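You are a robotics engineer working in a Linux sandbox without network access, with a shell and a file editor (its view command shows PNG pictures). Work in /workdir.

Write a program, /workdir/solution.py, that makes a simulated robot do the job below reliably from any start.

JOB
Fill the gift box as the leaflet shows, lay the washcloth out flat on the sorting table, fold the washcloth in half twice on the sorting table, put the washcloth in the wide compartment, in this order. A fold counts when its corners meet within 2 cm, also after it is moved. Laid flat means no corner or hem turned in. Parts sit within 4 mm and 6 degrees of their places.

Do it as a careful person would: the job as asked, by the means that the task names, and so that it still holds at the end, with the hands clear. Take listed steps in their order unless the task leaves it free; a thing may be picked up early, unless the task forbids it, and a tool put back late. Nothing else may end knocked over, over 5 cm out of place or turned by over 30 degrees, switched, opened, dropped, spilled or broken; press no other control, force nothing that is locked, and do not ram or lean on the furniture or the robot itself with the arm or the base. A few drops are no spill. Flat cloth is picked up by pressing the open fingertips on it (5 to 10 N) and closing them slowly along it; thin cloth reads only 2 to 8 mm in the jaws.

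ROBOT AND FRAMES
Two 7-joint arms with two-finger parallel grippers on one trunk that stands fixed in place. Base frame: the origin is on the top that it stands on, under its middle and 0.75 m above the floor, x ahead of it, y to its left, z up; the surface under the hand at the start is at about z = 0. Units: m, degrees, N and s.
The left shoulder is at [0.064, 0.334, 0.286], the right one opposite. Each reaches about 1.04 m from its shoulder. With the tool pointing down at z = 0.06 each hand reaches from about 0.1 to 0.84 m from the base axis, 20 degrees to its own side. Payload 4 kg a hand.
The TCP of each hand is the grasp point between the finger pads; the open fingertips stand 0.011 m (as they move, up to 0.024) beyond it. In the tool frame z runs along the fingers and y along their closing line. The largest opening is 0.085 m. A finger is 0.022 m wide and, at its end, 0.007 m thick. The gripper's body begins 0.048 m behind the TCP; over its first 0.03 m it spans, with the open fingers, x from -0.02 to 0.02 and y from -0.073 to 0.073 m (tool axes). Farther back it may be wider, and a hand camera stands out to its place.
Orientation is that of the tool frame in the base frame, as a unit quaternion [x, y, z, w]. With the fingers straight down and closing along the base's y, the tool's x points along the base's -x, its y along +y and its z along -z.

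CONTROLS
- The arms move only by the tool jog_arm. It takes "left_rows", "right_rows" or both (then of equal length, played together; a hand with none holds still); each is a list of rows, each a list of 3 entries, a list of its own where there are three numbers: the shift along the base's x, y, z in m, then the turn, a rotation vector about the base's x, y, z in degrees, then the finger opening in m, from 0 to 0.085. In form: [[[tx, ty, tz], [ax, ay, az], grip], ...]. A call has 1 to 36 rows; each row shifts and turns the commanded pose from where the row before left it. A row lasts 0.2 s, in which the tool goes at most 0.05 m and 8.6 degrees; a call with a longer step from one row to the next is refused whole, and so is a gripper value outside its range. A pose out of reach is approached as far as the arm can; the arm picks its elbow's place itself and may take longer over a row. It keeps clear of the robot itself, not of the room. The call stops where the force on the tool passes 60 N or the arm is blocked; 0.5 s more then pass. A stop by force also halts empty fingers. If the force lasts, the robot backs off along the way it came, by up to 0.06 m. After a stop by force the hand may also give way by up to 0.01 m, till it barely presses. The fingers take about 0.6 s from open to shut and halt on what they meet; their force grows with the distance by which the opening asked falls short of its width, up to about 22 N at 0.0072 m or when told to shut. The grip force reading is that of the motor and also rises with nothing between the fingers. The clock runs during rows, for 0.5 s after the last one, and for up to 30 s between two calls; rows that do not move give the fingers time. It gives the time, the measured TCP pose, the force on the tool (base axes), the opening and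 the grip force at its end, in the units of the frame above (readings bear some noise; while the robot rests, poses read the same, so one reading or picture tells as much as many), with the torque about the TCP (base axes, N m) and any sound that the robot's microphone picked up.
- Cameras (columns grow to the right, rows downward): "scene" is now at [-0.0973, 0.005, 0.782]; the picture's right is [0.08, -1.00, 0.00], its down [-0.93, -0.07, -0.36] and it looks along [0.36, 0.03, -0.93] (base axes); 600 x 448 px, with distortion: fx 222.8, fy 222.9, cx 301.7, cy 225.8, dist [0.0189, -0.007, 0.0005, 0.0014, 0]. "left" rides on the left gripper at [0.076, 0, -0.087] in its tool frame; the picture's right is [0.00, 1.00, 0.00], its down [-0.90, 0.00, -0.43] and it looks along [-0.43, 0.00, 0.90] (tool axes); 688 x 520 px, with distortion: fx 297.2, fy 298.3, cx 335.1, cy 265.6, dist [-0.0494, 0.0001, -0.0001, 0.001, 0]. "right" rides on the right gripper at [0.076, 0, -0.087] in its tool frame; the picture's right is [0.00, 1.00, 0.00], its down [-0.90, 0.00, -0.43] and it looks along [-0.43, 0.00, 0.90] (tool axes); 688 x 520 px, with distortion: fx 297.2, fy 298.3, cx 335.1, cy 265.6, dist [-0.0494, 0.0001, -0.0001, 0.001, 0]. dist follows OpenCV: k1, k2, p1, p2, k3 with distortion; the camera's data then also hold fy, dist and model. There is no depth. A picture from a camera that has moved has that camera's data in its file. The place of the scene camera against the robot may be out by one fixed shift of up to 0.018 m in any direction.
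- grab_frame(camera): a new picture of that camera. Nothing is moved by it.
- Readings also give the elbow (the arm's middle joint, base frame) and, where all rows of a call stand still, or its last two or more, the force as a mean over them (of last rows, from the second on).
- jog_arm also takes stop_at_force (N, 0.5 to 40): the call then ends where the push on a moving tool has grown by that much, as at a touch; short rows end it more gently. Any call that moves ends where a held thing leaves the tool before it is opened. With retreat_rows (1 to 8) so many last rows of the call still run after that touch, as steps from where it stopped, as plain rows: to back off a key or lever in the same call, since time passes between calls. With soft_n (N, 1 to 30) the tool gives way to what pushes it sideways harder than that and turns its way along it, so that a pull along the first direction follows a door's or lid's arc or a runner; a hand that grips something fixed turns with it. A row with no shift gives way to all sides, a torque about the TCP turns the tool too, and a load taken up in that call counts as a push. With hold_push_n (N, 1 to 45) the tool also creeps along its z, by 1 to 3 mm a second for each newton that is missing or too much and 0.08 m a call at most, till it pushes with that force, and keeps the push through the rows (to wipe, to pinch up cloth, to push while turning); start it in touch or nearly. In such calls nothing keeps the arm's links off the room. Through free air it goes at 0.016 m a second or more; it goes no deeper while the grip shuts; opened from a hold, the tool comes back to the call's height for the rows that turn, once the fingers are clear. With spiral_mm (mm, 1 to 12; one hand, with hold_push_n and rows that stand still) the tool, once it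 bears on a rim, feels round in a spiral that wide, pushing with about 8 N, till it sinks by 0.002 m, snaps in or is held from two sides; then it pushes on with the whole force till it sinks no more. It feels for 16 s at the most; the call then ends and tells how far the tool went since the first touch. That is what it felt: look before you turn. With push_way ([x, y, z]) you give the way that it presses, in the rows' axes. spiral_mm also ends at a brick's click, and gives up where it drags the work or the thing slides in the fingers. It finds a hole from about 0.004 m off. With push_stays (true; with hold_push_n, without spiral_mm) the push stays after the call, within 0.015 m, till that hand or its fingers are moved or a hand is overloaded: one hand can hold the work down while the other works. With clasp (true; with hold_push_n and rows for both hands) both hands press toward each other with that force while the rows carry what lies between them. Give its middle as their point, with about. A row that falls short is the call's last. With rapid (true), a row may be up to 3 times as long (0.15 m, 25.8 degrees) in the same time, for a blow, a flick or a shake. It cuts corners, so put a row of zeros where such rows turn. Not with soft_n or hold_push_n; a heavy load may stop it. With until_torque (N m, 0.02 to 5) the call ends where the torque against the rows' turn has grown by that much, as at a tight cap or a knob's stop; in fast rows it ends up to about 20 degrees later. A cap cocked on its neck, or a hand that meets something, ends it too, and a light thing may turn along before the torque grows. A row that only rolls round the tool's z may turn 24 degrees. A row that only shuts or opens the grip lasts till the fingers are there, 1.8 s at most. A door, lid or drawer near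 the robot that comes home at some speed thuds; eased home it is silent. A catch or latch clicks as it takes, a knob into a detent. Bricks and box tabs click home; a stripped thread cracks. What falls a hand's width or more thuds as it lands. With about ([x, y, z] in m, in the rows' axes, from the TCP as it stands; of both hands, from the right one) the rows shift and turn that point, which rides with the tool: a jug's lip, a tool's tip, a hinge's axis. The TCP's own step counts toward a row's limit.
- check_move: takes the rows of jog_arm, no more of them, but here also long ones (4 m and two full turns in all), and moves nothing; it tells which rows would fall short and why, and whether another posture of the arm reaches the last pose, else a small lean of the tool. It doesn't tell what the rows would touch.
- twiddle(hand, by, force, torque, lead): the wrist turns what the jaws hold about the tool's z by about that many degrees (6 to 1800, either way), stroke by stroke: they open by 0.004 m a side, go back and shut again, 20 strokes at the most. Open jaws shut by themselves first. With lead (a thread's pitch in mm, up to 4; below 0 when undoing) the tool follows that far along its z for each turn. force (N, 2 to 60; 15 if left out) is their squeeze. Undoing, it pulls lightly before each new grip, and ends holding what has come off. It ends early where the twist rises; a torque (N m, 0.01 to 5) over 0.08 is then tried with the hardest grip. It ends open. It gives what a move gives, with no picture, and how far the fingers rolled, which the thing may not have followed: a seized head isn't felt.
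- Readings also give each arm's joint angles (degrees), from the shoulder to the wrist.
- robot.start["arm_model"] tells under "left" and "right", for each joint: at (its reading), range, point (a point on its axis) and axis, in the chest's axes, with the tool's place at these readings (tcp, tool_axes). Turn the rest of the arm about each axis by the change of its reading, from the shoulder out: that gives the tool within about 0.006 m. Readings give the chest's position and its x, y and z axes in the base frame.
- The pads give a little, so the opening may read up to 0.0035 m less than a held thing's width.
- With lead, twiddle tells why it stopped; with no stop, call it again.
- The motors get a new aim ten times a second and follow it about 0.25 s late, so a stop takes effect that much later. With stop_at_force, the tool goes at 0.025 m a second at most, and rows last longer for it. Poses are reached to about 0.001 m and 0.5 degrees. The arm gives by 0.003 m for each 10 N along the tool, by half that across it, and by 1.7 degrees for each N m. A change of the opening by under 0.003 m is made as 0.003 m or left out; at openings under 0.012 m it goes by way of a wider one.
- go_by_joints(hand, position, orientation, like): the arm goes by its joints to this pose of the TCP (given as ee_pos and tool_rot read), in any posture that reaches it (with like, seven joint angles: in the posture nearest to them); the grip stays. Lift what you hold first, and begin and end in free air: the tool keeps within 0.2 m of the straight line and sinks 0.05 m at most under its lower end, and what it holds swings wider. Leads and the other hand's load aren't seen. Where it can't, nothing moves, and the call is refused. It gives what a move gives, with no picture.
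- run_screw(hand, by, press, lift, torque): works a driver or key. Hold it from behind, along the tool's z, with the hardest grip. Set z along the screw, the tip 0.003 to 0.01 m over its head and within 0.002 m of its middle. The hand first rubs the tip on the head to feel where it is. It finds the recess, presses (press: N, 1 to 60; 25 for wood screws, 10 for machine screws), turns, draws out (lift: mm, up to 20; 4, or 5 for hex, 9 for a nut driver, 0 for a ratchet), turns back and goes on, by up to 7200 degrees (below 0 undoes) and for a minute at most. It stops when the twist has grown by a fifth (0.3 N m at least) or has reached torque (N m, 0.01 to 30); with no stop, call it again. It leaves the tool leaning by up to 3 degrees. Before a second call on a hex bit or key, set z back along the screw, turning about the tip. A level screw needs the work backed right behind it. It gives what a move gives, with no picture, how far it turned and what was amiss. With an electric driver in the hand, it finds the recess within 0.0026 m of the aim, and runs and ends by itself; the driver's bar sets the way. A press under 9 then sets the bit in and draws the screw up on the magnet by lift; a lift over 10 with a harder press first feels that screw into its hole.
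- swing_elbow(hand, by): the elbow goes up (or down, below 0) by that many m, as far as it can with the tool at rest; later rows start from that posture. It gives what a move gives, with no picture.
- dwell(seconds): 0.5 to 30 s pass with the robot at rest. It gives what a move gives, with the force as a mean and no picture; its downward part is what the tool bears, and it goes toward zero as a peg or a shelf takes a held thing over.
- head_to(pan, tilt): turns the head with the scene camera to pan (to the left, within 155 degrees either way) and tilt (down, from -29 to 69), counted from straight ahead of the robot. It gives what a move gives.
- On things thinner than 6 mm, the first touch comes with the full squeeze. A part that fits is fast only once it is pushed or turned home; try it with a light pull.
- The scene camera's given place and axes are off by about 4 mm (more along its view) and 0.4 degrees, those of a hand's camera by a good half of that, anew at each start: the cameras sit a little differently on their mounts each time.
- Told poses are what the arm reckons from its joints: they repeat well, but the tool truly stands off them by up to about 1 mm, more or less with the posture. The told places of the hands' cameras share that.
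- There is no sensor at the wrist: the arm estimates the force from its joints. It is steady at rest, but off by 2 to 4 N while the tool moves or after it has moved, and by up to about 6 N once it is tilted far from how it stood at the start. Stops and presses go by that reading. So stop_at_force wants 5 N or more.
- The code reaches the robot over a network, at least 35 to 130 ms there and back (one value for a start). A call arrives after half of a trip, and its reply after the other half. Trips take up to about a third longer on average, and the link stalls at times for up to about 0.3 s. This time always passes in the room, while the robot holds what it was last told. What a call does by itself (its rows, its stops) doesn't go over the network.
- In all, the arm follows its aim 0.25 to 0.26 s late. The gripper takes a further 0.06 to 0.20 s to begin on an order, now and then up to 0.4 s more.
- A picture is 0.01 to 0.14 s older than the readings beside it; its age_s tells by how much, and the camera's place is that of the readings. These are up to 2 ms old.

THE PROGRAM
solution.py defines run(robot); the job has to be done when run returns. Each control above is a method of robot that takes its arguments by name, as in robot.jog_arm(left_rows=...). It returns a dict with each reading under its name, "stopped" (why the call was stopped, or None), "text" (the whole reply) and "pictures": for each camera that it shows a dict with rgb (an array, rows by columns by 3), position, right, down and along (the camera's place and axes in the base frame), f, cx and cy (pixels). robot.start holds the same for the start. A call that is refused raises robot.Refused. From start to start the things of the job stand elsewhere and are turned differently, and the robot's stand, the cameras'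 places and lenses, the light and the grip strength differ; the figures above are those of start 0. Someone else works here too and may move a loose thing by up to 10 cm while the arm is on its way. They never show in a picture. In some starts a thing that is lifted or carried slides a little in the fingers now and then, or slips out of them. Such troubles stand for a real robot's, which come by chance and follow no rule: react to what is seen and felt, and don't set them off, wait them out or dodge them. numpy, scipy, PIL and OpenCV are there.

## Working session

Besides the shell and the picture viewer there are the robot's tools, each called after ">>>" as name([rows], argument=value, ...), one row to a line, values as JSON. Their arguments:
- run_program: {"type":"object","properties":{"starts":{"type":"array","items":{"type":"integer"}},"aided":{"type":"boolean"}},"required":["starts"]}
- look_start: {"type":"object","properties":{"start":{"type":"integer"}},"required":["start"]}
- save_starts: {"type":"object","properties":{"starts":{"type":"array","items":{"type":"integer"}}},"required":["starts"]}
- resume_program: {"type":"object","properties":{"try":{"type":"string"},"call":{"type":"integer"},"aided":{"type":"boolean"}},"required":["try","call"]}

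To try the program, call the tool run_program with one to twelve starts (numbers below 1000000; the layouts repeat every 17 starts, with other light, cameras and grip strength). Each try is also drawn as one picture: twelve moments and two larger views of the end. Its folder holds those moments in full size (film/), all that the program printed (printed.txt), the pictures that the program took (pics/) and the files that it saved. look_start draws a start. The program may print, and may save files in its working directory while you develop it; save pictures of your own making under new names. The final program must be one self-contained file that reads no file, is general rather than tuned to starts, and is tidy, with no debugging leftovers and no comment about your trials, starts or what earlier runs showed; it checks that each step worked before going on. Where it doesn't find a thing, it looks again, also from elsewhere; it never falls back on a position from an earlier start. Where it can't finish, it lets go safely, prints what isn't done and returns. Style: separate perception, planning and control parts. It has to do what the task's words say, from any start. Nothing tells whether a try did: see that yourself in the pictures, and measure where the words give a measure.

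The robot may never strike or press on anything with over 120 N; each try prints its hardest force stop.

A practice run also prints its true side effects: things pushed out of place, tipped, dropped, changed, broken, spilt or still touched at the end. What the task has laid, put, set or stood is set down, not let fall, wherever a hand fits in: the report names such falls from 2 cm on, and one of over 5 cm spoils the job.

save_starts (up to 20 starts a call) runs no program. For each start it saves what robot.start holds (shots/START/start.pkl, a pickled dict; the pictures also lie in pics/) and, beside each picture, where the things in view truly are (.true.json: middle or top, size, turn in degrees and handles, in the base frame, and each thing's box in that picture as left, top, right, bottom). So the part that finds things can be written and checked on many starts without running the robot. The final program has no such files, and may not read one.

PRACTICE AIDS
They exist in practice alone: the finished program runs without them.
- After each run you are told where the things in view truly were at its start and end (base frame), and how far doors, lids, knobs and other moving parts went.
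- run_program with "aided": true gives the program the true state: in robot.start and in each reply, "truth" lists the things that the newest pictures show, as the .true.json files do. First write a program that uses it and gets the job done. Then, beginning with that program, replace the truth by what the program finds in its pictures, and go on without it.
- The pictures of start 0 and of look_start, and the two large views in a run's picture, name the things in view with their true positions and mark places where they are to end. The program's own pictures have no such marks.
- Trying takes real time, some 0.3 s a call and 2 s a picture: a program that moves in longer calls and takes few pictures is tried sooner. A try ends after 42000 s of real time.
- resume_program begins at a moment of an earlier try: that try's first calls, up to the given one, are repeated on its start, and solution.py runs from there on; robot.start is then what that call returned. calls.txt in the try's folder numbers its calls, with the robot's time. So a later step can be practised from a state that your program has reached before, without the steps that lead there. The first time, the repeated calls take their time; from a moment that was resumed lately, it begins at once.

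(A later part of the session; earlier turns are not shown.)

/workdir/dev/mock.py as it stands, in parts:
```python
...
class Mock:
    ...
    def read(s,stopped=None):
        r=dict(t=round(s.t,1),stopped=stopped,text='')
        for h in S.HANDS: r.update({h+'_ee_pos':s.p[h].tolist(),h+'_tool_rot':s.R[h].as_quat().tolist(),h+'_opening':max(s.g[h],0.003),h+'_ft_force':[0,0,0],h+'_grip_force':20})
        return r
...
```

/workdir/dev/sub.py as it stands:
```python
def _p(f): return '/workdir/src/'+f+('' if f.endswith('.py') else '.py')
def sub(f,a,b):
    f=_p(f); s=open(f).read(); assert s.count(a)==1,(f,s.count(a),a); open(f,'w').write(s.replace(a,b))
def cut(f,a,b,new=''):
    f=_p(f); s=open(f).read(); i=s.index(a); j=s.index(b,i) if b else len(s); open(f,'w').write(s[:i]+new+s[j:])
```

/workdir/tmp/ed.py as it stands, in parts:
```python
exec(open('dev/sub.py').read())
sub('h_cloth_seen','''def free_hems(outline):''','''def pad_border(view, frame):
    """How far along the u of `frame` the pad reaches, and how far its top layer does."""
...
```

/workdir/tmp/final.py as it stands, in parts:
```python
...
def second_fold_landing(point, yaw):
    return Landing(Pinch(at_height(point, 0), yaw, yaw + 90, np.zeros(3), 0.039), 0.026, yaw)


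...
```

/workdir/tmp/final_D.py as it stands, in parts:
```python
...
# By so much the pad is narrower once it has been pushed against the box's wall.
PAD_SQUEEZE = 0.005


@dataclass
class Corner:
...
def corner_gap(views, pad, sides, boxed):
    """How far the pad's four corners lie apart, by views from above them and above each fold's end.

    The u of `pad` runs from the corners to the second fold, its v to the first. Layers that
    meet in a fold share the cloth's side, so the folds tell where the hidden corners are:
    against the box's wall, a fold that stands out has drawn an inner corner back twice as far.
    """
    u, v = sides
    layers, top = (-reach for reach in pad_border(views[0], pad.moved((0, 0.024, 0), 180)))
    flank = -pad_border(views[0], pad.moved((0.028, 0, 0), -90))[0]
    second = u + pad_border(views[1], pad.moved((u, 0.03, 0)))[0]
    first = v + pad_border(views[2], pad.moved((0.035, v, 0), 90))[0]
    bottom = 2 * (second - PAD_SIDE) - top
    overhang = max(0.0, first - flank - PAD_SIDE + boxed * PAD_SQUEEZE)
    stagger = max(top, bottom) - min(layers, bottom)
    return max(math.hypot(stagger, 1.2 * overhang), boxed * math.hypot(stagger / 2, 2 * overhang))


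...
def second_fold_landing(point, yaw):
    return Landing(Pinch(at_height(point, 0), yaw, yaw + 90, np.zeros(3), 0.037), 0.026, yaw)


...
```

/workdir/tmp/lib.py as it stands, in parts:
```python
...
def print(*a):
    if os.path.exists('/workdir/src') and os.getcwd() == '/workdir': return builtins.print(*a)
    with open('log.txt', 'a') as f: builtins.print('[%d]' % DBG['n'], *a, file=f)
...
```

```bash
cd /workdir; cat src/a_head.py; cat tmp/head.py; cat dev/build.py; cat src/z_main.py
```

```text
"""Fill the gift box as its leaflet shows, then flatten, fold and pack the washcloth.

Parts: geometry, control (Arms), perception (views, box, parts, leaflet, cloth), planning
(Room and the plan_* functions) and the job itself. Units are metres, degrees and newtons.
"""
import copy
import itertools
import math
from contextlib import suppress
from dataclasses import dataclass, replace
from functools import cached_property, lru_cache

import cv2
import numpy as np
from scipy import ndimage
from scipy.optimize import least_squares
from scipy.spatial.transform import Rotation

HANDS = ("left", "right")
OTHER = {"left": "right", "right": "left"}

# The robot's own build.
SHOULDER = {"left": np.array([0.06, 0.33, 0.286]), "right": np.array([0.06, -0.33, 0.286])}
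UPPER_ARM, FOREARM, WRIST_TO_TCP = 0.4208, 0.3143, 0.3095
POST_RADIUS = 0.046
WIDE_OPEN = 0.085
CAMERA_OFFSET, CAMERA_HEIGHT = 0.076, 0.087

# The things of the job.
BOX_HALF = np.array([0.089, 0.1425])
BOX_FLOOR, BOX_RIM, BOX_WALL = 0.010, 0.056, 0.003
DIVIDER, WIDE_MIDDLE, NARROW_MIDDLE = -0.034, 0.0535, -0.0875
BOARD_TOP = 0.006
LONG_STRIP, SHORT_STRIP, STRIP_HEIGHT, STRIP_THICKNESS = 0.170, 0.102, 0.04, 0.003
HOLDER_FLOOR, SLOT_OFFSET, SLOT_PLAY = 0.008, 0.029, 0.0015
JAR_RADIUS, JAR_HEIGHT, LID_RADIUS = 0.0225, 0.067, 0.0185
LEAFLET_HALF_WIDTH, LEAFLET_DEPTH, LEAFLET_RIDGE, LEAFLET_HEIGHT = 0.21, 0.193, 0.157, 0.265
CLOTH_SIDE = 0.264


class Failed(Exception):
    """A step did not work out; the text says which."""




def setup113(robot):
    arms, room = Arms(robot), Room()
    arms.mount["left"] = np.array([1.23e-03, 6.4e-04, 4.4e-05, -2.57e-03, -3.73e-03, 9.99e-03])
    arms.mount["right"] = np.array([0.00389, -0.00154, -0.00395, -0.00251, -0.00958, 0.01088])
    room.box = Frame(np.array([0.327, -0.419, 0]), -45)
    room.leaflet = Frame(np.array([0.394, -0.023, 0]) - unit(49) * 0.0965, -41)
    w = ClothWork(arms, room); w.make_room()
    return arms, room, w

def stereo(w, target, yaw):
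    base = plan_view(w.room, "left", target, 0.17, [yaw])
    for shift in ((0, 0), (0.035, 0), (-0.035, 0), (0, 0.03)):
        w.look_from("left", base.shifted(P(*shift)))
    print("stereo", ab(target), fold_report())


def variant(V):
    n = int(open('/workdir/tmp/count').read()); open('/workdir/tmp/count', 'w').write(str(n + 1)); print(V[n]); return V[n]



def setup_from(robot, run, upto=10 ** 6):
    import glob
    arms, room, T = Arms(robot), Room(), {}
    for f in sorted(glob.glob('/workdir/runs/%s/v*.pkl' % run))[:upto]:
        p = pickle.load(open(f, 'rb'))
        arms.mount[p['camera']], arms.cast[p['camera']] = p['mount'], p['cast']
        for t in p['truth'] or []: T[t['name']] = t
    L, B = T['gift leaflet'], T['gift box']
    room.leaflet = Frame(at_height(L['centre'], 0) - unit(L['yaw'] + 90) * 0.0965, L['yaw'])
    room.box = Frame(at_height(B['centre'], 0), B['yaw'])
    w = ClothWork(arms, room)
    w.lane, w.spread = plan_lane(room), plan_spread(room); w.strip = plan_strip(room, w.spread)
    return arms, room, w

def order_by_height():
    C = true_corners(); b, t = int(C[:, 2].argmin()), int(C[:, 2].argmax())
    if (t - b) % 4 == 1: DBG['order'] = [b, (b - 1) % 4, (b + 2) % 4, t]
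    elif (t - b) % 4 == 3: DBG['order'] = [b, (b + 1) % 4, (b + 2) % 4, t]
    else: print("order?", C.tolist())
"""build.py [final | runfile]: join src/*.py into solution.py"""
import sys,glob,re
mode=sys.argv[1] if len(sys.argv)>1 else 'dev'
out=''
for f in sorted(glob.glob('/workdir/src/*.py')):
    n=f.split('/')[-1]
    if n.startswith('y_') and mode=='final': continue
    if n.startswith('z_') and mode not in('final','dev'): continue
    out+=open(f).read()
if mode=='final': out=''.join(l for l in out.splitlines(True) if '#DBG' not in l)
elif mode=='-': out+=sys.stdin.read()
elif mode!='dev': out+=open(mode).read()
open(sys.argv[2] if len(sys.argv)>2 else '/workdir/solution.py','w').write(out.rstrip('\n')+'\n')
compile(out,'solution.py','exec')
# ======================================================================================
# The whole job
# ======================================================================================

def run(robot):
    arms, room = Arms(robot), Room()
    survey, box, cloth = Survey(arms, room), BoxWork(arms, room), ClothWork(arms, room)
    left_to_do = ["fill the gift box", "lay the washcloth flat, fold it twice and put it in the box"]
    try:
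        box.fill(plan_parts(survey.explore(box.look_around)))
        del left_to_do[0]
        print("BOX DONE", arms.reading["t"]) #DBG
        cloth.pack()
        print("Done: the box is filled and the folded washcloth lies in its wide compartment.")
    except Exception as trouble:
        import traceback; print(traceback.format_exc()[-900:]) #DBG
        print(f"Not done: {'; '.join(left_to_do)} ({trouble}).")
    survey.let_down()
    print("end", arms.reading["t"]) #DBG
```

```bash
cd /workdir; ls runs/148_start223; python3 tmp/w152.py > tmp/w152.txt; cat > tmp/cal.py <<'E'
import re,glob,numpy as np,math
rows={'left':[],'right':[]}
num=lambda s:[float(x) for x in re.findall(r'-?\d+\.?\d*',s)]
for f in sorted(glob.glob('runs/1[3-9][0-9]_*/log.txt')):
    if int(f[5:8])<136: continue
    for l in open(f):
        if 'GAP' in l:
            h=l.split()[2]; x=num(l.split(h)[1]); rows[h].append((f[5:17],x[2:8],x[8:12],x[12:16]))
for f in sorted(glob.glob('tmp/w1??.txt')):
  for l in open(f):
    x=num(l); rows['right'].append((str(int(x[0])),x[2:8],x[8:12],x[12:16]))
if __name__=='__main__':
  for h,R in rows.items():
    F=np.array([r[1] for r in R]);U=np.array([r[2] for r in R]);V=np.array([r[3] for r in R])
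    ok=abs(F[:,1]-U[:,3])<7
    A=np.c_[np.ones(len(F)),F[:,1]-F[:,0],F[:,3]-F[:,0]-140]
    for name,y in (('bottom-layers',U[:,0]-F[:,0]),('bottom-min',U[:,0]-U[:,1:].min(1))):
        c=np.linalg.lstsq(A[ok],y[ok],rcond=None)[0]; r=y-A@c; r0=y-(F[:,2]-F[:,0])
        print(h,name,ok.sum(),c.round(2),'sd %.1f'%r[ok].std(),'old mean %.1f sd %.1f'%(r0[ok].mean(),r0[ok].std()))
    if h=='right':
        g=np.hypot(U[:,:,None]-U[:,None],V[:,:,None]-V[:,None]).max((1,2))
        for k in np.argsort(-g): print(R[k][0],'true %.1f'%g[k],'b %.0f pred %.1f old %.1f'%(y[k],(A@c)[k],F[k,2]-F[k,0]),'top %.1f'%A[k,1],'over %.1f'%(F[k,5]-F[k,4]-126),U[k],V[k])
E
python3 tmp/cal.py
```

```text
calls.txt
film.png
printed.txt
solution.py
left bottom-layers 23 [22.7  -1.23  2.02] sd 3.4 old mean 1.8 sd 3.5
left bottom-min 23 [19.19 -1.1   1.76] sd 3.0 old mean -0.8 sd 3.1
right bottom-layers 31 [22.49 -1.1   1.55] sd 3.3 old mean 2.8 sd 3.6
right bottom-min 31 [21.67 -1.15  1.56] sd 3.7 old mean 1.4 sd 4.0
143_start201 true 26.9 b 21 pred 18.5 old 17.4 top 7.5 over 8.2 [23.  5.  2.  9.] [ 9. 29. 14. 10.]
236 true 23.5 b 23 pred 16.5 old 14.1 top 5.7 over 0.3 [28.  6.  5. 11.] [10. 17. 15. 12.]
136_start196 true 22.5 b 2 pred 4.1 old 2.2 top 14.0 over 9.7 [ 6.  4.  6. 16.] [11. 26.  7.  7.]
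244 true 20.9 b 20 pred 17.9 old 15.0 top 3.8 over 2.5 [25.  6.  5.  7.] [ 9. 15. 15. 12.]
238 true 18.4 b 6 pred 7.6 old 6.0 top 12.5 over 5.4 [ 7.  3.  1. 13.] [12. 13. 25. 11.]
235 true 18.1 b 13 pred 6.8 old 7.1 top 17.0 over -2.9 [14.  4.  1. 19.] [18. 23. 19. 17.]
143_start204 true 18.1 b 18 pred 16.1 old 16.7 top 12.0 over -0.7 [22. 10.  4. 15.] [10. 15. 12. 10.]
136_start193 true 18.1 b 7 pred 5.5 old 4.3 top 15.0 over 4.2 [14. 11.  7. 25.] [17. 16. 16. 14.]
239 true 17.3 b 17 pred 10.3 old 8.7 top 10.8 over -0.6 [18.  7.  1. 12.] [14. 17. 17. 15.]
136_start200 true 17.1 b 17 pred 14.8 old 11.2 top 4.5 over -1.8 [22. 12.  8.  5.] [15. 23. 16. 17.]
245 true 17.1 b 6 pred 5.7 old -0.5 top 4.3 over 0.8 [11. 22.  5.  9.] [20. 18. 20. 20.]
143_start210 true 17.0 b 3 pred 2.3 old 0.9 top 16.0 over -1.7 [ 6. 15.  3. 20.] [13. 12. 13. 12.]
136_start192 true 17.0 b 17 pred 11.1 old 10.3 top 12.0 over 2.8 [17. 14. -0. 11.] [11. 11. 12. 11.]
136_start194 true 16.1 b 16 pred 12.0 old 12.8 top 15.0 over 4.3 [20. 13.  4. 19.] [10. 12. 12. 10.]
136_start199 true 16.0 b 7 pred 8.8 old 9.2 top 16.0 over 5.1 [10.  6.  3. 19.] [ 9. 14.  9.  8.]
136_start197 true 15.8 b 7 pred 5.3 old 4.8 top 16.5 over 8.4 [11. 15.  4. 19.] [ 9.  7. 17. 12.]
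136_start191 true 15.5 b 15 pred 16.3 old 15.1 top 8.3 over 4.8 [18.  7.  3. 10.] [16. 13. 12. 16.]
143_start201 true 14.6 b 11 pred 7.7 old 6.4 top 13.5 over 0.2 [11. 14. -0. 14.] [15. 15. 18. 14.]
246 true 14.3 b 6 pred 3.7 old 2.3 top 15.5 over 5.2 [11. 10.  5. 19.] [6. 5. 8. 5.]
243 true 14.0 b 3 pred 4.9 old 3.9 top 15.5 over 2.3 [10.  8.  7. 21.] [11. 14. 11. 11.]
143_start205 true 13.9 b 4 pred 8.5 old 7.8 top 14.0 over 4.1 [10.  6.  7. 18.] [11.  9.  9. 16.]
143_start202 true 13.2 b 13 pred 15.4 old 14.8 top 10.0 over 7.1 [17. 14.  4. 11.] [15. 14. 13. 17.]
240 true 13.2 b 5 pred 6.6 old 5.3 top 14.0 over 5.1 [ 9.  7.  4. 17.] [10.  9. 10.  8.]
143_start190 true 12.8 b 10 pred 9.6 old 7.6 top 10.5 over 3.7 [15.  6.  5. 15.] [ 5.  8.  5. 13.]
136_start195 true 12.7 b 10 pred 15.0 old 14.5 top 10.5 over 6.0 [14.  5.  4. 13.] [12. 21. 15. 12.]
237 true 12.2 b 5 pred 8.3 old 7.2 top 13.5 over 7.6 [11.  8.  6. 18.] [18. 16. 16. 14.]
143_start208 true 12.0 b 9 pred 13.2 old 14.4 top 15.5 over -0.2 [14.  7.  5. 17.] [14. 14. 14. 13.]
143_start206 true 10.8 b 9 pred 12.6 old 11.5 top 11.0 over 5.9 [12.  4.  3. 13.] [14. 16. 11. 10.]
143_start203 true 9.2 b 7 pred 15.3 old 13.6 top 8.0 over 5.6 [13.  6.  6. 12.] [13. 16. 12. 19.]
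136_start198 true 9.1 b 7 pred 10.8 old 9.5 top 11.5 over 4.4 [12.  7.  5. 14.] [15. 16. 15. 14.]
143_start209 true 4.1 b 2 pred 4.8 old -1.5 top 4.5 over -1.2 [11. 11.  9. 13.] [14. 15. 14. 13.]
```

```bash
cd /workdir; cat > tmp/e.py <<'E'
exec(open('dev/sub.py').read())
sub('h_cloth_seen',"""PAD_SQUEEZE = 0.005
""","""PAD_SQUEEZE = 0.005
# By so much more the bottom layer may then lag behind, held back by the box's floor.
BOTTOM_LAG = 0.004
""")
sub('h_cloth_seen',"stagger = max(top, bottom) - min(layers, bottom)","stagger = max(top, bottom + boxed * BOTTOM_LAG) - min(layers, bottom)")
sub('k_cloth_plan',"np.zeros(3), 0.037), 0.026, yaw)","np.zeros(3), 0.039), 0.026, yaw)")
E
python3 tmp/e.py; python3 dev/build.py final; python3 tmp/unused.py; cp solution.py tmp/final_E.py; diff tmp/final_D.py tmp/final_E.py; df -h /workdir | tail -1
```

```text
unused def run 2690
871a872,873
> # By so much more the bottom layer may then lag behind, held back by the box's floor.
> BOTTOM_LAG = 0.004
1040c1042
<     stagger = max(top, bottom) - min(layers, bottom)
---
>     stagger = max(top, bottom + boxed * BOTTOM_LAG) - min(layers, bottom)
1724c1726
<     return Landing(Pinch(at_height(point, 0), yaw, yaw + 90, np.zeros(3), 0.037), 0.026, yaw)
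---
>     return Landing(Pinch(at_height(point, 0), yaw, yaw + 90, np.zeros(3), 0.039), 0.026, yaw)
/dev/vda        252G  8.1G   74G  10% /
```

>>> run_program(starts=[247,248,249,250,251,252,253,254,255,256,257,258])

```text
start 247: the program ran to its end; ended at 1280 s after 680 calls; force stops 0; side effects: none; picture: runs/159_start247/film.png
truly, at the start (base frame, m): long strip middle [0.566, -0.481, 0.028], turned -45.0 degrees; short strip middle [0.495, -0.551, 0.028], turned -45.0 degrees; short strip middle [0.531, -0.516, 0.028], turned -45.0 degrees; pink jar middle [0.453, -0.597, 0.04], turned -7.0 degrees; yellow jar middle [0.484, -0.734, 0.038], turned 150.0 degrees; green jar middle [0.4, -0.544, 0.04], turned -32.0 degrees; purple jar middle [0.347, -0.598, 0.04], turned -107.0 degrees; orange jar middle [0.507, -0.65, 0.04], turned 18.0 degrees; blue jar middle [0.4, -0.651, 0.04], turned -82.0 degrees; washcloth middle [0.15, -0.12, 0.019], its own corners [[0.178, -0.162, 0.003], [0.169, -0.047, 0.003], [0.058, -0.013, 0.023], [0.115, -0.224, 0.003]], 36% lying open; sorting table top [0.362, -0.189, 0.0], turned -45.0 degrees; wide compartment top [0.365, -0.381, 0.01], turned -45.0 degrees; gift leaflet middle [0.383, -0.046, 0.133], turned -49.0 degrees; gift board middle [0.407, -0.498, 0.01], turned -45.0 degrees; gift box middle [0.328, -0.419, 0.031], turned -45.0 degrees; teal t-shirt middle [0.607, -0.788, 0.037], its own corners (two of the hem, then the upper outer ends) [[0.662, -0.845, 0.002], [0.603, -0.801, 0.001], [0.638, -0.688, 0.001], [0.586, -0.885, 0.001]], the middle of its top edge [0.557, -0.72, 0.005], 19% lying open
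truly, at the end (base frame, m): long strip middle [0.265, -0.482, 0.03], turned -45.0 degrees; short strip middle [0.245, -0.462, 0.03], turned -136.0 degrees; short strip middle [0.285, -0.503, 0.03], turned -136.0 degrees; pink jar middle [0.243, -0.423, 0.043], turned -7.0 degrees; yellow jar middle [0.284, -0.463, 0.043], turned 169.0 degrees; green jar middle [0.324, -0.505, 0.043], turned -33.0 degrees; purple jar middle [0.206, -0.461, 0.043], turned -128.0 degrees; orange jar middle [0.244, -0.499, 0.043], turned 17.0 degrees; blue jar middle [0.286, -0.542, 0.043], turned -83.0 degrees; washcloth middle [0.358, -0.359, 0.023], its own corners [[0.363, -0.267, 0.027], [0.356, -0.278, 0.037], [0.356, -0.275, 0.013], [0.357, -0.273, 0.018]], 25% lying open; sorting table top [0.362, -0.189, 0.0], turned -45.0 degrees; wide compartment top [0.365, -0.383, 0.01], turned -45.0 degrees; gift box middle [0.327, -0.421, 0.031], turned -45.0 degrees; gift board middle [0.406, -0.499, 0.01], turned -45.0 degrees; gift leaflet middle [0.405, -0.026, 0.133], turned -49.0 degrees
The yellow jar needs another try: stopped in row 4 (right hand): the held thing left the tool; the commanded pose is now the measured one
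The purple jar needs another try: stopped in row 4 (right hand): the held thing left the tool; the commanded pose is now the measured one
Flattening starts over: no side corner landed in the open
Folding starts over: the corners do not meet
Done: the box is filled and the folded washcloth lies in its wide compartment.

start 248: the program ran to its end; ended at 1187 s after 642 calls; force stops 0; side effects: none; picture: runs/159_start248/film.png
truly, at the start (base frame, m): long strip middle [0.566, -0.481, 0.028], turned -45.0 degrees; short strip middle [0.495, -0.551, 0.028], turned -45.0 degrees; short strip middle [0.531, -0.516, 0.028], turned -45.0 degrees; pink jar middle [0.453, -0.597, 0.04], turned -7.0 degrees; yellow jar middle [0.43, -0.751, 0.037], turned -131.0 degrees; green jar middle [0.401, -0.532, 0.04], turned 62.0 degrees; purple jar middle [0.347, -0.598, 0.04], turned -107.0 degrees; orange jar middle [0.525, -0.646, 0.04], turned -172.0 degrees; blue jar middle [0.4, -0.651, 0.04], turned -82.0 degrees; washcloth middle [0.131, -0.104, 0.022], its own corners [[0.163, -0.136, 0.003], [0.133, -0.027, 0.007], [0.06, -0.112, 0.032], [0.133, -0.212, 0.003]], 28% lying open; sorting table top [0.362, -0.189, 0.0], turned -45.0 degrees; wide compartment top [0.365, -0.381, 0.01], turned -45.0 degrees; gift leaflet middle [0.436, -0.08, 0.133], turned -58.0 degrees; gift board middle [0.407, -0.498, 0.01], turned -45.0 degrees; gift box middle [0.328, -0.419, 0.031], turned -45.0 degrees; teal t-shirt middle [0.607, -0.788, 0.037], its own corners (two of the hem, then the upper outer ends) [[0.662, -0.845, 0.002], [0.603, -0.801, 0.001], [0.638, -0.688, 0.001], [0.586, -0.885, 0.001]], the middle of its top edge [0.557, -0.72, 0.005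], 19% lying open
truly, at the end (base frame, m): long strip middle [0.265, -0.482, 0.03], turned -45.0 degrees; short strip middle [0.245, -0.461, 0.03], turned -135.0 degrees; short strip middle [0.286, -0.503, 0.03], turned -135.0 degrees; pink jar middle [0.243, -0.422, 0.043], turned -7.0 degrees; yellow jar middle [0.284, -0.464, 0.043], turned -131.0 degrees; green jar middle [0.324, -0.504, 0.043], turned 61.0 degrees; purple jar middle [0.206, -0.46, 0.043], turned -108.0 degrees; orange jar middle [0.247, -0.5, 0.043], turned -172.0 degrees; blue jar middle [0.287, -0.541, 0.043], turned -83.0 degrees; washcloth middle [0.359, -0.356, 0.023], its own corners [[0.365, -0.277, 0.039], [0.36, -0.273, 0.012], [0.364, -0.267, 0.017], [0.363, -0.268, 0.029]], 25% lying open; sorting table top [0.362, -0.189, 0.0], turned -45.0 degrees; wide compartment top [0.366, -0.383, 0.01], turned -45.0 degrees; gift box middle [0.328, -0.42, 0.031], turned -45.0 degrees; gift board middle [0.407, -0.499, 0.01], turned -45.0 degrees; gift leaflet middle [0.436, -0.08, 0.133], turned -58.0 degrees
truly, parts that move: right drawer of the table slides from 0 (shut) to 310 (open) mm: 0 at the start, 0 to 0 on the way, 0 at the end
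Folding starts over: the corners do not meet
Folding starts over: the corners do not meet
Done: the box is filled and the folded washcloth lies in its wide compartment.

start 249: the program ran to its end; ended at 1140 s after 629 calls; force stops 0; side effects: none; picture: runs/159_start249/film.png
truly, at the start (base frame, m): long strip middle [0.566, -0.481, 0.028], turned -45.0 degrees; short strip middle [0.495, -0.551, 0.028], turned -45.0 degrees; short strip middle [0.531, -0.516, 0.028], turned -45.0 degrees; pink jar middle [0.453, -0.597, 0.04], turned -7.0 degrees; yellow jar middle [0.453, -0.704, 0.04], turned -57.0 degrees; green jar middle [0.4, -0.544, 0.04], turned -32.0 degrees; purple jar middle [0.347, -0.598, 0.04], turned -107.0 degrees; orange jar middle [0.525, -0.655, 0.04], turned -140.0 degrees; blue jar middle [0.4, -0.651, 0.04], turned -82.0 degrees; washcloth middle [0.112, -0.118, 0.021], its own corners [[0.148, -0.15, 0.003], [0.105, -0.043, 0.007], [0.041, -0.136, 0.032], [0.122, -0.224, 0.003]], 28% lying open; sorting table top [0.362, -0.189, 0.0], turned -45.0 degrees; wide compartment top [0.365, -0.381, 0.01], turned -45.0 degrees; gift leaflet middle [0.394, -0.023, 0.133], turned -41.0 degrees; gift box middle [0.328, -0.419, 0.031], turned -45.0 degrees; gift board middle [0.407, -0.498, 0.01], turned -45.0 degrees
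truly, at the end (base frame, m): long strip middle [0.266, -0.481, 0.03], turned -45.0 degrees; short strip middle [0.246, -0.461, 0.03], turned -136.0 degrees; short strip middle [0.287, -0.502, 0.03], turned -135.0 degrees; pink jar middle [0.245, -0.422, 0.043], turned -8.0 degrees; yellow jar middle [0.285, -0.462, 0.043], turned -58.0 degrees; green jar middle [0.326, -0.503, 0.043], turned -33.0 degrees; purple jar middle [0.207, -0.458, 0.043], turned -108.0 degrees; orange jar middle [0.248, -0.503, 0.043], turned -142.0 degrees; blue jar middle [0.288, -0.544, 0.043], turned -80.0 degrees; washcloth middle [0.361, -0.355, 0.023], its own corners [[0.36, -0.271, 0.031], [0.367, -0.265, 0.023], [0.37, -0.269, 0.018], [0.361, -0.27, 0.013]], 26% lying open; sorting table top [0.362, -0.189, 0.0], turned -45.0 degrees; wide compartment top [0.366, -0.382, 0.01], turned -45.0 degrees; gift box middle [0.328, -0.42, 0.031], turned -45.0 degrees; gift board middle [0.407, -0.498, 0.01], turned -45.0 degrees; gift leaflet middle [0.399, -0.017, 0.133], turned -42.0 degrees
Flattening starts over: no side corner landed in the open
Flattening starts over: stopped in row 14 (left hand): the held thing left the tool; the commanded pose is now the measured one
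Flattening starts over: stopped in row 13 (left hand): the held thing left the tool; the commanded pose is now the measured one
Done: the box is filled and the folded washcloth lies in its wide compartment.

start 250: the program ran to its end; ended at 971 s after 544 calls; force stops 0; side effects: none; picture: runs/159_start250/film.png
truly, at the start (base frame, m): long strip middle [0.566, -0.481, 0.028], turned -45.0 degrees; short strip middle [0.495, -0.551, 0.028], turned -45.0 degrees; short strip middle [0.531, -0.516, 0.028], turned -45.0 degrees; pink jar middle [0.453, -0.597, 0.04], turned -7.0 degrees; yellow jar middle [0.444, -0.74, 0.04], turned 160.0 degrees; green jar middle [0.4, -0.544, 0.04], turned -32.0 degrees; purple jar middle [0.347, -0.598, 0.04], turned -107.0 degrees; orange jar middle [0.507, -0.65, 0.04], turned 18.0 degrees; blue jar middle [0.4, -0.651, 0.04], turned -82.0 degrees; washcloth middle [0.127, -0.142, 0.024], its own corners [[0.15, -0.178, 0.003], [0.137, -0.063, 0.009], [0.148, -0.159, 0.062], [0.085, -0.244, 0.003]], 25% lying open; sorting table top [0.362, -0.189, 0.0], turned -45.0 degrees; wide compartment top [0.365, -0.381, 0.01], turned -45.0 degrees; gift leaflet middle [0.398, -0.046, 0.133], turned -53.0 degrees; gift board middle [0.407, -0.498, 0.01], turned -45.0 degrees
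truly, at the end (base frame, m): long strip middle [0.267, -0.481, 0.03], turned -45.0 degrees; short strip middle [0.246, -0.461, 0.03], turned -135.0 degrees; short strip middle [0.288, -0.502, 0.03], turned -135.0 degrees; pink jar middle [0.245, -0.421, 0.043], turned -8.0 degrees; yellow jar middle [0.288, -0.463, 0.043], turned 159.0 degrees; green jar middle [0.325, -0.503, 0.043], turned -33.0 degrees; purple jar middle [0.209, -0.46, 0.043], turned -108.0 degrees; orange jar middle [0.248, -0.5, 0.043], turned 17.0 degrees; blue jar middle [0.29, -0.542, 0.043], turned -85.0 degrees; washcloth middle [0.362, -0.355, 0.022], its own corners [[0.36, -0.271, 0.026], [0.361, -0.269, 0.013], [0.38, -0.277, 0.016], [0.369, -0.268, 0.014]], 26% lying open; sorting table top [0.362, -0.189, 0.0], turned -45.0 degrees; wide compartment top [0.367, -0.382, 0.01], turned -45.0 degrees; gift box middle [0.329, -0.42, 0.031], turned -45.0 degrees; gift board middle [0.407, -0.498, 0.01], turned -45.0 degrees; gift leaflet middle [0.414, -0.034, 0.133], turned -52.0 degrees
Flattening starts over: stopped in row 17 (right hand): the held thing left the tool; the commanded pose is now the measured one
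Folding starts over: the corners do not meet
Done: the box is filled and the folded washcloth lies in its wide compartment.

start 251: the program ran to its end; ended at 1233 s after 652 calls; force stops 0; side effects: none; picture: runs/159_start251/film.png
truly, at the start (base frame, m): long strip middle [0.566, -0.481, 0.028], turned -45.0 degrees; short strip middle [0.495, -0.551, 0.028], turned -45.0 degrees; short strip middle [0.531, -0.516, 0.028], turned -45.0 degrees; pink jar middle [0.453, -0.597, 0.04], turned -7.0 degrees; yellow jar middle [0.463, -0.733, 0.04], turned 175.0 degrees; green jar middle [0.4, -0.544, 0.04], turned -32.0 degrees; purple jar middle [0.347, -0.598, 0.04], turned -107.0 degrees; orange jar middle [0.507, -0.65, 0.04], turned 18.0 degrees; blue jar middle [0.4, -0.651, 0.04], turned -82.0 degrees; washcloth middle [0.051, -0.156, 0.02], its own corners [[0.089, -0.192, 0.003], [0.041, -0.083, 0.004], [-0.072, -0.096, 0.009], [0.063, -0.267, 0.003]], 34% lying open; sorting table top [0.362, -0.189, 0.0], turned -45.0 degrees; wide compartment top [0.365, -0.381, 0.01], turned -45.0 degrees; gift leaflet middle [0.384, -0.025, 0.133], turned -39.0 degrees
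truly, at the end (base frame, m): long strip middle [0.264, -0.481, 0.03], turned -46.0 degrees; short strip middle [0.243, -0.46, 0.03], turned -136.0 degrees; pink jar middle [0.243, -0.422, 0.043], turned -13.0 degrees; yellow jar middle [0.283, -0.464, 0.043], turned 173.0 degrees; purple jar middle [0.203, -0.46, 0.043], turned -108.0 degrees; washcloth middle [0.359, -0.358, 0.023], its own corners [[0.361, -0.27, 0.03], [0.371, -0.27, 0.024], [0.369, -0.275, 0.018], [0.358, -0.273, 0.012]], 25% lying open; sorting table top [0.362, -0.189, 0.0], turned -45.0 degrees; wide compartment top [0.365, -0.383, 0.01], turned -46.0 degrees; gift box middle [0.327, -0.421, 0.031], turned -46.0 degrees; gift board middle [0.406, -0.5, 0.01], turned -45.0 degrees; gift leaflet middle [0.395, -0.013, 0.133], turned -40.0 degrees
The short strip needs another try: it does not go in
The short strip needs another try: stopped in row 4 (right hand): the held thing left the tool; the commanded pose is now the measured one
The orange jar needs another try: stopped in row 4 (right hand): the held thing left the tool; the commanded pose is now the measured one
The blue jar needs another try: stopped in row 6 (right hand): the held thing left the tool; the commanded pose is now the measured one
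Flattening starts over: the cloth slipped out of the fingers
Flattening starts over: no corner of the cloth is in sight
Flattening starts over: no corner of the cloth is in sight
Flattening starts over: no corner of the cloth is in sight
Done: the box is filled and the folded washcloth lies in its wide compartment.

start 252: the program ran to its end; ended at 3600 s after 1858 calls; force stops 0; side effects: none; picture: runs/159_start252/film.png
truly, at the start (base frame, m): long strip middle [0.566, -0.481, 0.028], turned -45.0 degrees; short strip middle [0.495, -0.551, 0.028], turned -45.0 degrees; short strip middle [0.531, -0.516, 0.028], turned -45.0 degrees; pink jar middle [0.443, -0.591, 0.04], turned -44.0 degrees; yellow jar middle [0.465, -0.754, 0.037], turned -105.0 degrees; green jar middle [0.388, -0.539, 0.04], turned 53.0 degrees; purple jar middle [0.347, -0.598, 0.04], turned -107.0 degrees; orange jar middle [0.507, -0.65, 0.04], turned 18.0 degrees; blue jar middle [0.4, -0.651, 0.04], turned -82.0 degrees; washcloth middle [0.119, -0.148, 0.022], its own corners [[0.148, -0.187, 0.003], [0.133, -0.07, 0.007], [0.044, -0.151, 0.035], [0.115, -0.256, 0.003]], 30% lying open; sorting table top [0.362, -0.189, 0.0], turned -45.0 degrees; wide compartment top [0.365, -0.381, 0.01], turned -45.0 degrees; gift leaflet middle [0.446, -0.11, 0.133], turned -56.0 degrees; gift box middle [0.328, -0.419, 0.031], turned -45.0 degrees; gift board middle [0.407, -0.498, 0.01], turned -45.0 degrees
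truly, at the end (base frame, m): long strip middle [0.265, -0.482, 0.03], turned -45.0 degrees; short strip middle [0.244, -0.461, 0.03], turned -135.0 degrees; short strip middle [0.285, -0.503, 0.03], turned -134.0 degrees; pink jar middle [0.244, -0.423, 0.043], turned -44.0 degrees; yellow jar middle [0.284, -0.463, 0.043], turned -88.0 degrees; green jar middle [0.325, -0.505, 0.043], turned 53.0 degrees; purple jar middle [0.207, -0.461, 0.043], turned -108.0 degrees; orange jar middle [0.246, -0.5, 0.043], turned 18.0 degrees; washcloth middle [0.359, -0.356, 0.022], its own corners [[0.36, -0.271, 0.025], [0.349, -0.281, 0.016], [0.356, -0.275, 0.013], [0.35, -0.28, 0.044]], 25% lying open; sorting table top [0.362, -0.189, 0.0], turned -45.0 degrees; wide compartment top [0.365, -0.383, 0.01], turned -45.0 degrees; gift box middle [0.328, -0.421, 0.031], turned -45.0 degrees; gift leaflet middle [0.458, -0.103, 0.133], turned -56.0 degrees; gift board middle [0.406, -0.499, 0.01], turned -45.0 degrees
truly, parts that move: right drawer of the table slides from 0 (shut) to 310 (open) mm: 0 at the start, 0 to 0 on the way, 0 at the end
Flattening starts over: the cloth slipped out of the fingers
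Flattening starts over: the cloth slipped out of the fingers
Folding starts over: the corners do not meet
Flattening starts over: no side corner landed in the open
Flattening starts over: stopped in row 1 (left hand): the held thing left the tool; the commanded pose is now the measured one
Flattening starts over: the left arm fell short
Flattening starts over: no side corner landed in the open
Flattening starts over: stopped in row 13 (left hand): the held thing left the tool; the commanded pose is now the measured one
Flattening starts over: no corner came free
Flattening starts over: no corner came free
Flattening starts over: no corner came free
Folding starts over: the corners do not meet
Flattening starts over: the cloth is no longer where it was seen
Flattening starts over: the left arm fell short
Flattening starts over: no corner of the cloth is in sight
Flattening starts over: no corner of the cloth is in sight
Folding starts over: the corners do not meet
Flattening starts over: the fingers did not catch the cloth
Folding starts over: the corners do not meet
Flattening starts over: stopped in row 18 (left hand): the held thing left the tool; the commanded pose is now the measured one
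Folding starts over: the corners do not meet
Flattening starts over: the fingers did not catch the cloth
Flattening starts over: no corner came free
Flattening starts over: stopped in row 1 (left hand): the held thing left the tool; the commanded pose is now the measured one
Flattening starts over: no corner came free
Done: the box is filled and the folded washcloth lies in its wide compartment.

start 253: the program ran to its end; ended at 1491 s after 805 calls; force stops 0; side effects: none; picture: runs/159_start253/film.png
truly, at the start (base frame, m): long strip middle [0.566, -0.481, 0.028], turned -45.0 degrees; short strip middle [0.495, -0.551, 0.028], turned -45.0 degrees; short strip middle [0.531, -0.516, 0.028], turned -45.0 degrees; pink jar middle [0.453, -0.597, 0.04], turned -7.0 degrees; yellow jar middle [0.468, -0.726, 0.04], turned 151.0 degrees; green jar middle [0.4, -0.544, 0.04], turned -32.0 degrees; purple jar middle [0.347, -0.598, 0.04], turned -107.0 degrees; orange jar middle [0.507, -0.65, 0.04], turned 18.0 degrees; blue jar middle [0.4, -0.651, 0.04], turned -82.0 degrees; washcloth middle [0.074, -0.16, 0.022], its own corners [[0.108, -0.195, 0.003], [0.073, -0.082, 0.006], [0.002, -0.173, 0.032], [0.076, -0.266, 0.003]], 29% lying open; sorting table top [0.362, -0.189, 0.0], turned -45.0 degrees; wide compartment top [0.365, -0.381, 0.01], turned -45.0 degrees; gift leaflet middle [0.462, -0.073, 0.133], turned -45.0 degrees; gift board middle [0.407, -0.498, 0.01], turned -45.0 degrees; gift box middle [0.328, -0.419, 0.031], turned -45.0 degrees; teal t-shirt middle [0.607, -0.788, 0.037], its own corners (two of the hem, then the upper outer ends) [[0.662, -0.845, 0.002], [0.603, -0.801, 0.001], [0.638, -0.688, 0.001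], [0.586, -0.885, 0.001]], the middle of its top edge [0.557, -0.72, 0.005], 19% lying open
truly, at the end (base frame, m): long strip middle [0.267, -0.482, 0.03], turned -45.0 degrees; short strip middle [0.246, -0.461, 0.03], turned -135.0 degrees; short strip middle [0.287, -0.503, 0.03], turned -135.0 degrees; pink jar middle [0.244, -0.421, 0.043], turned -8.0 degrees; yellow jar middle [0.286, -0.462, 0.043], turned 148.0 degrees; green jar middle [0.325, -0.503, 0.043], turned -33.0 degrees; purple jar middle [0.206, -0.46, 0.043], turned -108.0 degrees; orange jar middle [0.248, -0.502, 0.043], turned 17.0 degrees; blue jar middle [0.289, -0.543, 0.043], turned -83.0 degrees; washcloth middle [0.363, -0.352, 0.023], its own corners [[0.365, -0.266, 0.025], [0.367, -0.265, 0.018], [0.366, -0.266, 0.013], [0.354, -0.277, 0.038]], 25% lying open; sorting table top [0.362, -0.189, 0.0], turned -45.0 degrees; wide compartment top [0.366, -0.382, 0.01], turned -45.0 degrees; gift box middle [0.329, -0.42, 0.031], turned -45.0 degrees; gift board middle [0.407, -0.499, 0.01], turned -45.0 degrees; gift leaflet middle [0.48, -0.088, 0.133], turned -42.0 degrees
Folding starts over: stopped in row 14 (left hand): the held thing left the tool; the commanded pose is now the measured one
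Folding starts over: the cloth slipped out of the fingers
Flattening starts over: stopped in row 12 (left hand): the held thing left the tool; the commanded pose is now the measured one
Flattening starts over: stopped in row 1 (right hand): the held thing left the tool; the commanded pose is now the measured one
Flattening starts over: the hands do not hold the ends of one hem
Flattening starts over: the cloth slipped out of the fingers
Done: the box is filled and the folded washcloth lies in its wide compartment.

start 254: the program ran to its end; ended at 630 s after 361 calls; force stops 0; side effects: none; picture: runs/159_start254/film.png
truly, at the start (base frame, m): long strip middle [0.566, -0.481, 0.028], turned -45.0 degrees; short strip middle [0.495, -0.551, 0.028], turned -45.0 degrees; short strip middle [0.531, -0.516, 0.028], turned -45.0 degrees; pink jar middle [0.453, -0.597, 0.04], turned -7.0 degrees; yellow jar middle [0.442, -0.737, 0.04], turned -15.0 degrees; green jar middle [0.4, -0.544, 0.04], turned -32.0 degrees; purple jar middle [0.333, -0.623, 0.04], turned -76.0 degrees; orange jar middle [0.54, -0.656, 0.04], turned 41.0 degrees; blue jar middle [0.386, -0.677, 0.04], turned 130.0 degrees; washcloth middle [0.128, -0.146, 0.021], its own corners [[0.155, -0.189, 0.003], [0.143, -0.074, 0.003], [0.061, -0.136, 0.031], [0.096, -0.255, 0.003]], 29% lying open; sorting table top [0.362, -0.189, 0.0], turned -45.0 degrees; wide compartment top [0.365, -0.381, 0.01], turned -45.0 degrees; gift leaflet middle [0.407, -0.04, 0.133], turned -58.0 degrees; gift box middle [0.328, -0.419, 0.031], turned -45.0 degrees; gift board middle [0.407, -0.498, 0.01], turned -45.0 degrees
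truly, at the end (base frame, m): long strip middle [0.265, -0.482, 0.03], turned -45.0 degrees; short strip middle [0.244, -0.461, 0.03], turned -136.0 degrees; pink jar middle [0.243, -0.424, 0.043], turned -8.0 degrees; yellow jar middle [0.284, -0.464, 0.043], turned -16.0 degrees; purple jar middle [0.206, -0.461, 0.043], turned -79.0 degrees; washcloth middle [0.361, -0.356, 0.023], its own corners [[0.374, -0.274, 0.018], [0.36, -0.271, 0.013], [0.357, -0.274, 0.035], [0.366, -0.266, 0.026]], 25% lying open; sorting table top [0.362, -0.189, 0.0], turned -45.0 degrees; wide compartment top [0.365, -0.383, 0.01], turned -45.0 degrees; gift box middle [0.327, -0.421, 0.031], turned -45.0 degrees; gift board middle [0.406, -0.499, 0.01], turned -45.0 degrees; gift leaflet middle [0.415, -0.035, 0.133], turned -58.0 degrees
truly, parts that move: right drawer of the table slides from 0 (shut) to 310 (open) mm: 0 at the start, 0 to 0 on the way, 0 at the end
The short strip needs another try: stopped in row 8 (right hand): the held thing left the tool; the commanded pose is now the measured one
Done: the box is filled and the folded washcloth lies in its wide compartment.

start 255: the program ran to its end; ended at 632 s after 359 calls; force stops 0; side effects: none; picture: runs/159_start255/film.png
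truly, at the start (base frame, m): long strip middle [0.566, -0.481, 0.028], turned -45.0 degrees; short strip middle [0.495, -0.552, 0.028], turned -45.0 degrees; short strip middle [0.53, -0.516, 0.028], turned -45.0 degrees; pink jar middle [0.453, -0.598, 0.04], turned -7.0 degrees; yellow jar middle [0.417, -0.744, 0.037], turned 25.0 degrees; green jar middle [0.4, -0.544, 0.04], turned -32.0 degrees; purple jar middle [0.346, -0.598, 0.04], turned -107.0 degrees; orange jar middle [0.539, -0.68, 0.037], turned 95.0 degrees; blue jar middle [0.4, -0.651, 0.04], turned -82.0 degrees; washcloth middle [0.089, -0.157, 0.021], its own corners [[0.121, -0.195, 0.003], [0.082, -0.085, 0.005], [0.023, -0.172, 0.03], [0.092, -0.267, 0.003]], 28% lying open; sorting table top [0.362, -0.189, 0.0], turned -45.0 degrees; wide compartment top [0.365, -0.381, 0.01], turned -45.0 degrees; gift leaflet middle [0.389, -0.051, 0.133], turned -35.0 degrees; gift board middle [0.407, -0.499, 0.01], turned -45.0 degrees; gift box middle [0.327, -0.419, 0.031], turned -45.0 degrees; teal t-shirt middle [0.606, -0.788, 0.037], its own corners (two of the hem, then the upper outer ends) [[0.662, -0.845, 0.002], [0.602, -0.801, 0.001], [0.638, -0.688, 0.001], [0.586, -0.885, 0.001]], the middle of its top edge [0.556, -0.72, 0.005], 19% lying open
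truly, at the end (base frame, m): long strip middle [0.264, -0.482, 0.03], turned -46.0 degrees; short strip middle [0.244, -0.461, 0.03], turned -135.0 degrees; pink jar middle [0.242, -0.422, 0.043], turned -8.0 degrees; yellow jar middle [0.285, -0.463, 0.043], turned 25.0 degrees; purple jar middle [0.206, -0.46, 0.043], turned -108.0 degrees; orange jar middle [0.247, -0.502, 0.043], turned 113.0 degrees; washcloth middle [0.358, -0.358, 0.023], its own corners [[0.363, -0.276, 0.015], [0.349, -0.282, 0.013], [0.36, -0.271, 0.032], [0.366, -0.267, 0.018]], 25% lying open; sorting table top [0.362, -0.189, 0.0], turned -45.0 degrees; wide compartment top [0.365, -0.383, 0.01], turned -45.0 degrees; gift box middle [0.327, -0.421, 0.031], turned -45.0 degrees; gift board middle [0.406, -0.499, 0.01], turned -45.0 degrees; gift leaflet middle [0.41, -0.029, 0.133], turned -39.0 degrees
truly, parts that move: right drawer of the table slides from 0 (shut) to 310 (open) mm: 0 at the start, 0 to 0 on the way, 0 at the end
Done: the box is filled and the folded washcloth lies in its wide compartment.

start 256: the program ran to its end; ended at 918 s after 505 calls; force stops 0; side effects: none; picture: runs/159_start256/film.png
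truly, at the start (base frame, m): long strip middle [0.566, -0.481, 0.028], turned -45.0 degrees; short strip middle [0.495, -0.552, 0.028], turned -45.0 degrees; short strip middle [0.53, -0.516, 0.028], turned -45.0 degrees; pink jar middle [0.453, -0.598, 0.04], turned -7.0 degrees; yellow jar middle [0.435, -0.718, 0.04], turned 44.0 degrees; green jar middle [0.4, -0.544, 0.04], turned -32.0 degrees; purple jar middle [0.346, -0.598, 0.04], turned -107.0 degrees; orange jar middle [0.539, -0.651, 0.04], turned -29.0 degrees; blue jar middle [0.4, -0.651, 0.04], turned -82.0 degrees; washcloth middle [0.146, -0.148, 0.02], its own corners [[0.178, -0.186, 0.003], [0.156, -0.073, 0.005], [0.041, -0.063, 0.007], [0.149, -0.263, 0.003]], 34% lying open; sorting table top [0.362, -0.189, 0.0], turned -45.0 degrees; wide compartment top [0.365, -0.381, 0.01], turned -45.0 degrees; gift leaflet middle [0.466, -0.081, 0.133], turned -48.0 degrees; gift board middle [0.407, -0.499, 0.01], turned -45.0 degrees; gift box middle [0.327, -0.419, 0.031], turned -45.0 degrees; teal t-shirt middle [0.606, -0.788, 0.037], its own corners (two of the hem, then the upper outer ends) [[0.662, -0.845, 0.002], [0.602, -0.801, 0.001], [0.638, -0.688, 0.001], [0.586, -0.885, 0.001]], the middle of its top edge [0.556, -0.72, 0.005], 19% lying open
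truly, at the end (base frame, m): long strip middle [0.266, -0.482, 0.03], turned -45.0 degrees; short strip middle [0.245, -0.461, 0.03], turned -135.0 degrees; short strip middle [0.287, -0.503, 0.03], turned -134.0 degrees; pink jar middle [0.245, -0.422, 0.043], turned -7.0 degrees; yellow jar middle [0.287, -0.463, 0.043], turned 44.0 degrees; green jar middle [0.326, -0.504, 0.043], turned -33.0 degrees; purple jar middle [0.207, -0.46, 0.043], turned -108.0 degrees; orange jar middle [0.248, -0.503, 0.043], turned -30.0 degrees; blue jar middle [0.289, -0.543, 0.043], turned -79.0 degrees; washcloth middle [0.36, -0.356, 0.023], its own corners [[0.359, -0.272, 0.013], [0.357, -0.273, 0.029], [0.366, -0.266, 0.016], [0.368, -0.271, 0.013]], 26% lying open; sorting table top [0.362, -0.189, 0.0], turned -45.0 degrees; wide compartment top [0.366, -0.382, 0.01], turned -45.0 degrees; gift box middle [0.328, -0.42, 0.031], turned -45.0 degrees; gift board middle [0.407, -0.498, 0.01], turned -45.0 degrees; gift leaflet middle [0.466, -0.08, 0.133], turned -48.0 degrees
The blue jar needs another try: it is not in the fingers
Flattening starts over: no side corner landed in the open
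Done: the box is filled and the folded washcloth lies in its wide compartment.

start 257: the program ran to its end; ended at 216 s after 120 calls; force stops 0; side effects: gift jar yellow on the floor; returned tee was pushed out of place; picture: runs/159_start257/film.png
truly, at the start (base frame, m): long strip middle [0.531, -0.516, 0.028], turned -45.0 degrees; short strip middle [0.46, -0.587, 0.028], turned -45.0 degrees; short strip middle [0.495, -0.551, 0.028], turned -45.0 degrees; pink jar middle [0.418, -0.633, 0.04], turned -7.0 degrees; yellow jar middle [0.42, -0.769, 0.04], turned -88.0 degrees; green jar middle [0.365, -0.58, 0.04], turned -32.0 degrees; purple jar middle [0.311, -0.633, 0.04], turned -107.0 degrees; orange jar middle [0.475, -0.717, 0.04], turned 19.0 degrees; blue jar middle [0.364, -0.686, 0.04], turned -82.0 degrees; washcloth middle [0.06, -0.143, 0.022], its own corners [[0.095, -0.177, 0.003], [0.057, -0.065, 0.007], [0.008, -0.168, 0.035], [0.061, -0.25, 0.003]], 28% lying open; sorting table top [0.327, -0.224, 0.0], turned -45.0 degrees; wide compartment top [0.33, -0.417, 0.01], turned -45.0 degrees; gift leaflet middle [0.392, -0.066, 0.133], turned -60.0 degrees; gift box middle [0.292, -0.455, 0.031], turned -45.0 degrees; gift board middle [0.371, -0.534, 0.01], turned -45.0 degrees
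truly, at the end (base frame, m): long strip middle [0.635, -0.604, 0.064], turned 172.0 degrees; short strip middle [0.461, -0.586, 0.028], turned -45.0 degrees; short strip middle [0.497, -0.553, 0.035], turned -46.0 degrees; pink jar middle [0.387, -0.652, 0.04], turned -48.0 degrees; yellow jar middle [0.287, -1.204, -0.727], turned 100.0 degrees; green jar middle [0.47, -0.65, 0.029], turned -148.0 degrees; purple jar middle [0.313, -0.635, 0.04], turned -115.0 degrees; orange jar middle [0.368, -0.694, 0.04], turned 53.0 degrees; blue jar middle [0.327, -0.677, 0.04], turned -83.0 degrees; washcloth middle [0.06, -0.143, 0.022], its own corners [[0.095, -0.177, 0.003], [0.057, -0.065, 0.007], [0.008, -0.168, 0.035], [0.061, -0.25, 0.003]], 28% lying open; sorting table top [0.327, -0.224, 0.0], turned -45.0 degrees; wide compartment top [0.611, -0.742, 0.015], turned 172.0 degrees; gift board middle [0.371, -0.534, 0.01], turned -45.0 degrees; gift leaflet middle [0.392, -0.066, 0.133], turned -60.0 degrees; teal t-shirt middle [0.515, -0.854, 0.021], its own corners (two of the hem, then the upper outer ends) [[0.627, -0.862, 0.002], [0.555, -0.844, 0.001], [0.523, -0.734, 0.014], [0.552, -0.924, 0.001]], the middle of its top edge [0.472, -0.778, 0.007], 21% lying open; gift box middle [0.621, -0.689, 0.036], turned 172.0 degrees
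The long strip needs another try: it does not go in
The long strip needs another try: the long strip is not in sight
The long strip needs another try: something is in the fingers' way
The long strip needs another try: it is not in the fingers
The long strip needs another try: the box is not in sight
The long strip needs another try: the right arm fell short
Not done: fill the gift box; lay the washcloth flat, fold it twice and put it in the box (the long strip is not in the box).

start 258: the program ran to its end; ended at 1348 s after 682 calls; force stops 0; side effects: none; picture: runs/159_start258/film.png
truly, at the start (base frame, m): long strip middle [0.495, -0.481, 0.028], turned -45.0 degrees; short strip middle [0.424, -0.552, 0.028], turned -45.0 degrees; short strip middle [0.46, -0.516, 0.028], turned -45.0 degrees; pink jar middle [0.383, -0.598, 0.04], turned -7.0 degrees; yellow jar middle [0.367, -0.757, 0.038], turned -60.0 degrees; green jar middle [0.33, -0.544, 0.04], turned -32.0 degrees; purple jar middle [0.276, -0.598, 0.04], turned -107.0 degrees; orange jar middle [0.436, -0.651, 0.04], turned 18.0 degrees; blue jar middle [0.329, -0.651, 0.04], turned -82.0 degrees; washcloth middle [-0.035, -0.178, 0.021], its own corners [[0.001, -0.212, 0.003], [-0.044, -0.108, 0.005], [-0.097, -0.195, 0.03], [-0.029, -0.287, 0.003]], 28% lying open; sorting table top [0.292, -0.189, 0.0], turned -45.0 degrees; wide compartment top [0.295, -0.381, 0.01], turned -45.0 degrees; gift leaflet middle [0.433, -0.083, 0.133], turned -54.0 degrees; teal t-shirt middle [0.536, -0.788, 0.037], its own corners (two of the hem, then the upper outer ends) [[0.591, -0.845, 0.002], [0.532, -0.801, 0.001], [0.567, -0.688, 0.001], [0.515, -0.885, 0.001]],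 the middle of its top edge [0.486, -0.72, 0.005], 19% lying open; gift board middle [0.336, -0.499, 0.01], turned -45.0 degrees
truly, at the end (base frame, m): long strip middle [0.196, -0.481, 0.03], turned -45.0 degrees; pink jar middle [0.174, -0.422, 0.043], turned -8.0 degrees; yellow jar middle [0.215, -0.462, 0.043], turned -1.0 degrees; green jar middle [0.255, -0.502, 0.043], turned -33.0 degrees; blue jar middle [0.217, -0.543, 0.043], turned -82.0 degrees; washcloth middle [0.288, -0.356, 0.024], its own corners [[0.298, -0.266, 0.027], [0.296, -0.273, 0.017], [0.288, -0.272, 0.013], [0.287, -0.273, 0.03]], 26% lying open; sorting table top [0.292, -0.189, 0.0], turned -45.0 degrees; wide compartment top [0.296, -0.382, 0.01], turned -45.0 degrees; gift box middle [0.258, -0.419, 0.031], turned -45.0 degrees; gift board middle [0.336, -0.499, 0.01], turned -45.0 degrees; gift leaflet middle [0.443, -0.076, 0.133], turned -54.0 degrees
truly, parts that move: right drawer of the table slides from 0 (shut) to 310 (open) mm: 0 at the start, 0 to 0 on the way, 0 at the end
Flattening starts over: no side corner landed in the open
Flattening starts over: stopped in row 12 (left hand): the held thing left the tool; the commanded pose is now the measured one
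Flattening starts over: no side corner landed in the open
Flattening starts over: no side corner landed in the open
Flattening starts over: the fingers did not catch the cloth
Flattening starts over: no corner of the cloth is in sight
Done: the box is filled and the folded washcloth lies in its wide compartment.
```

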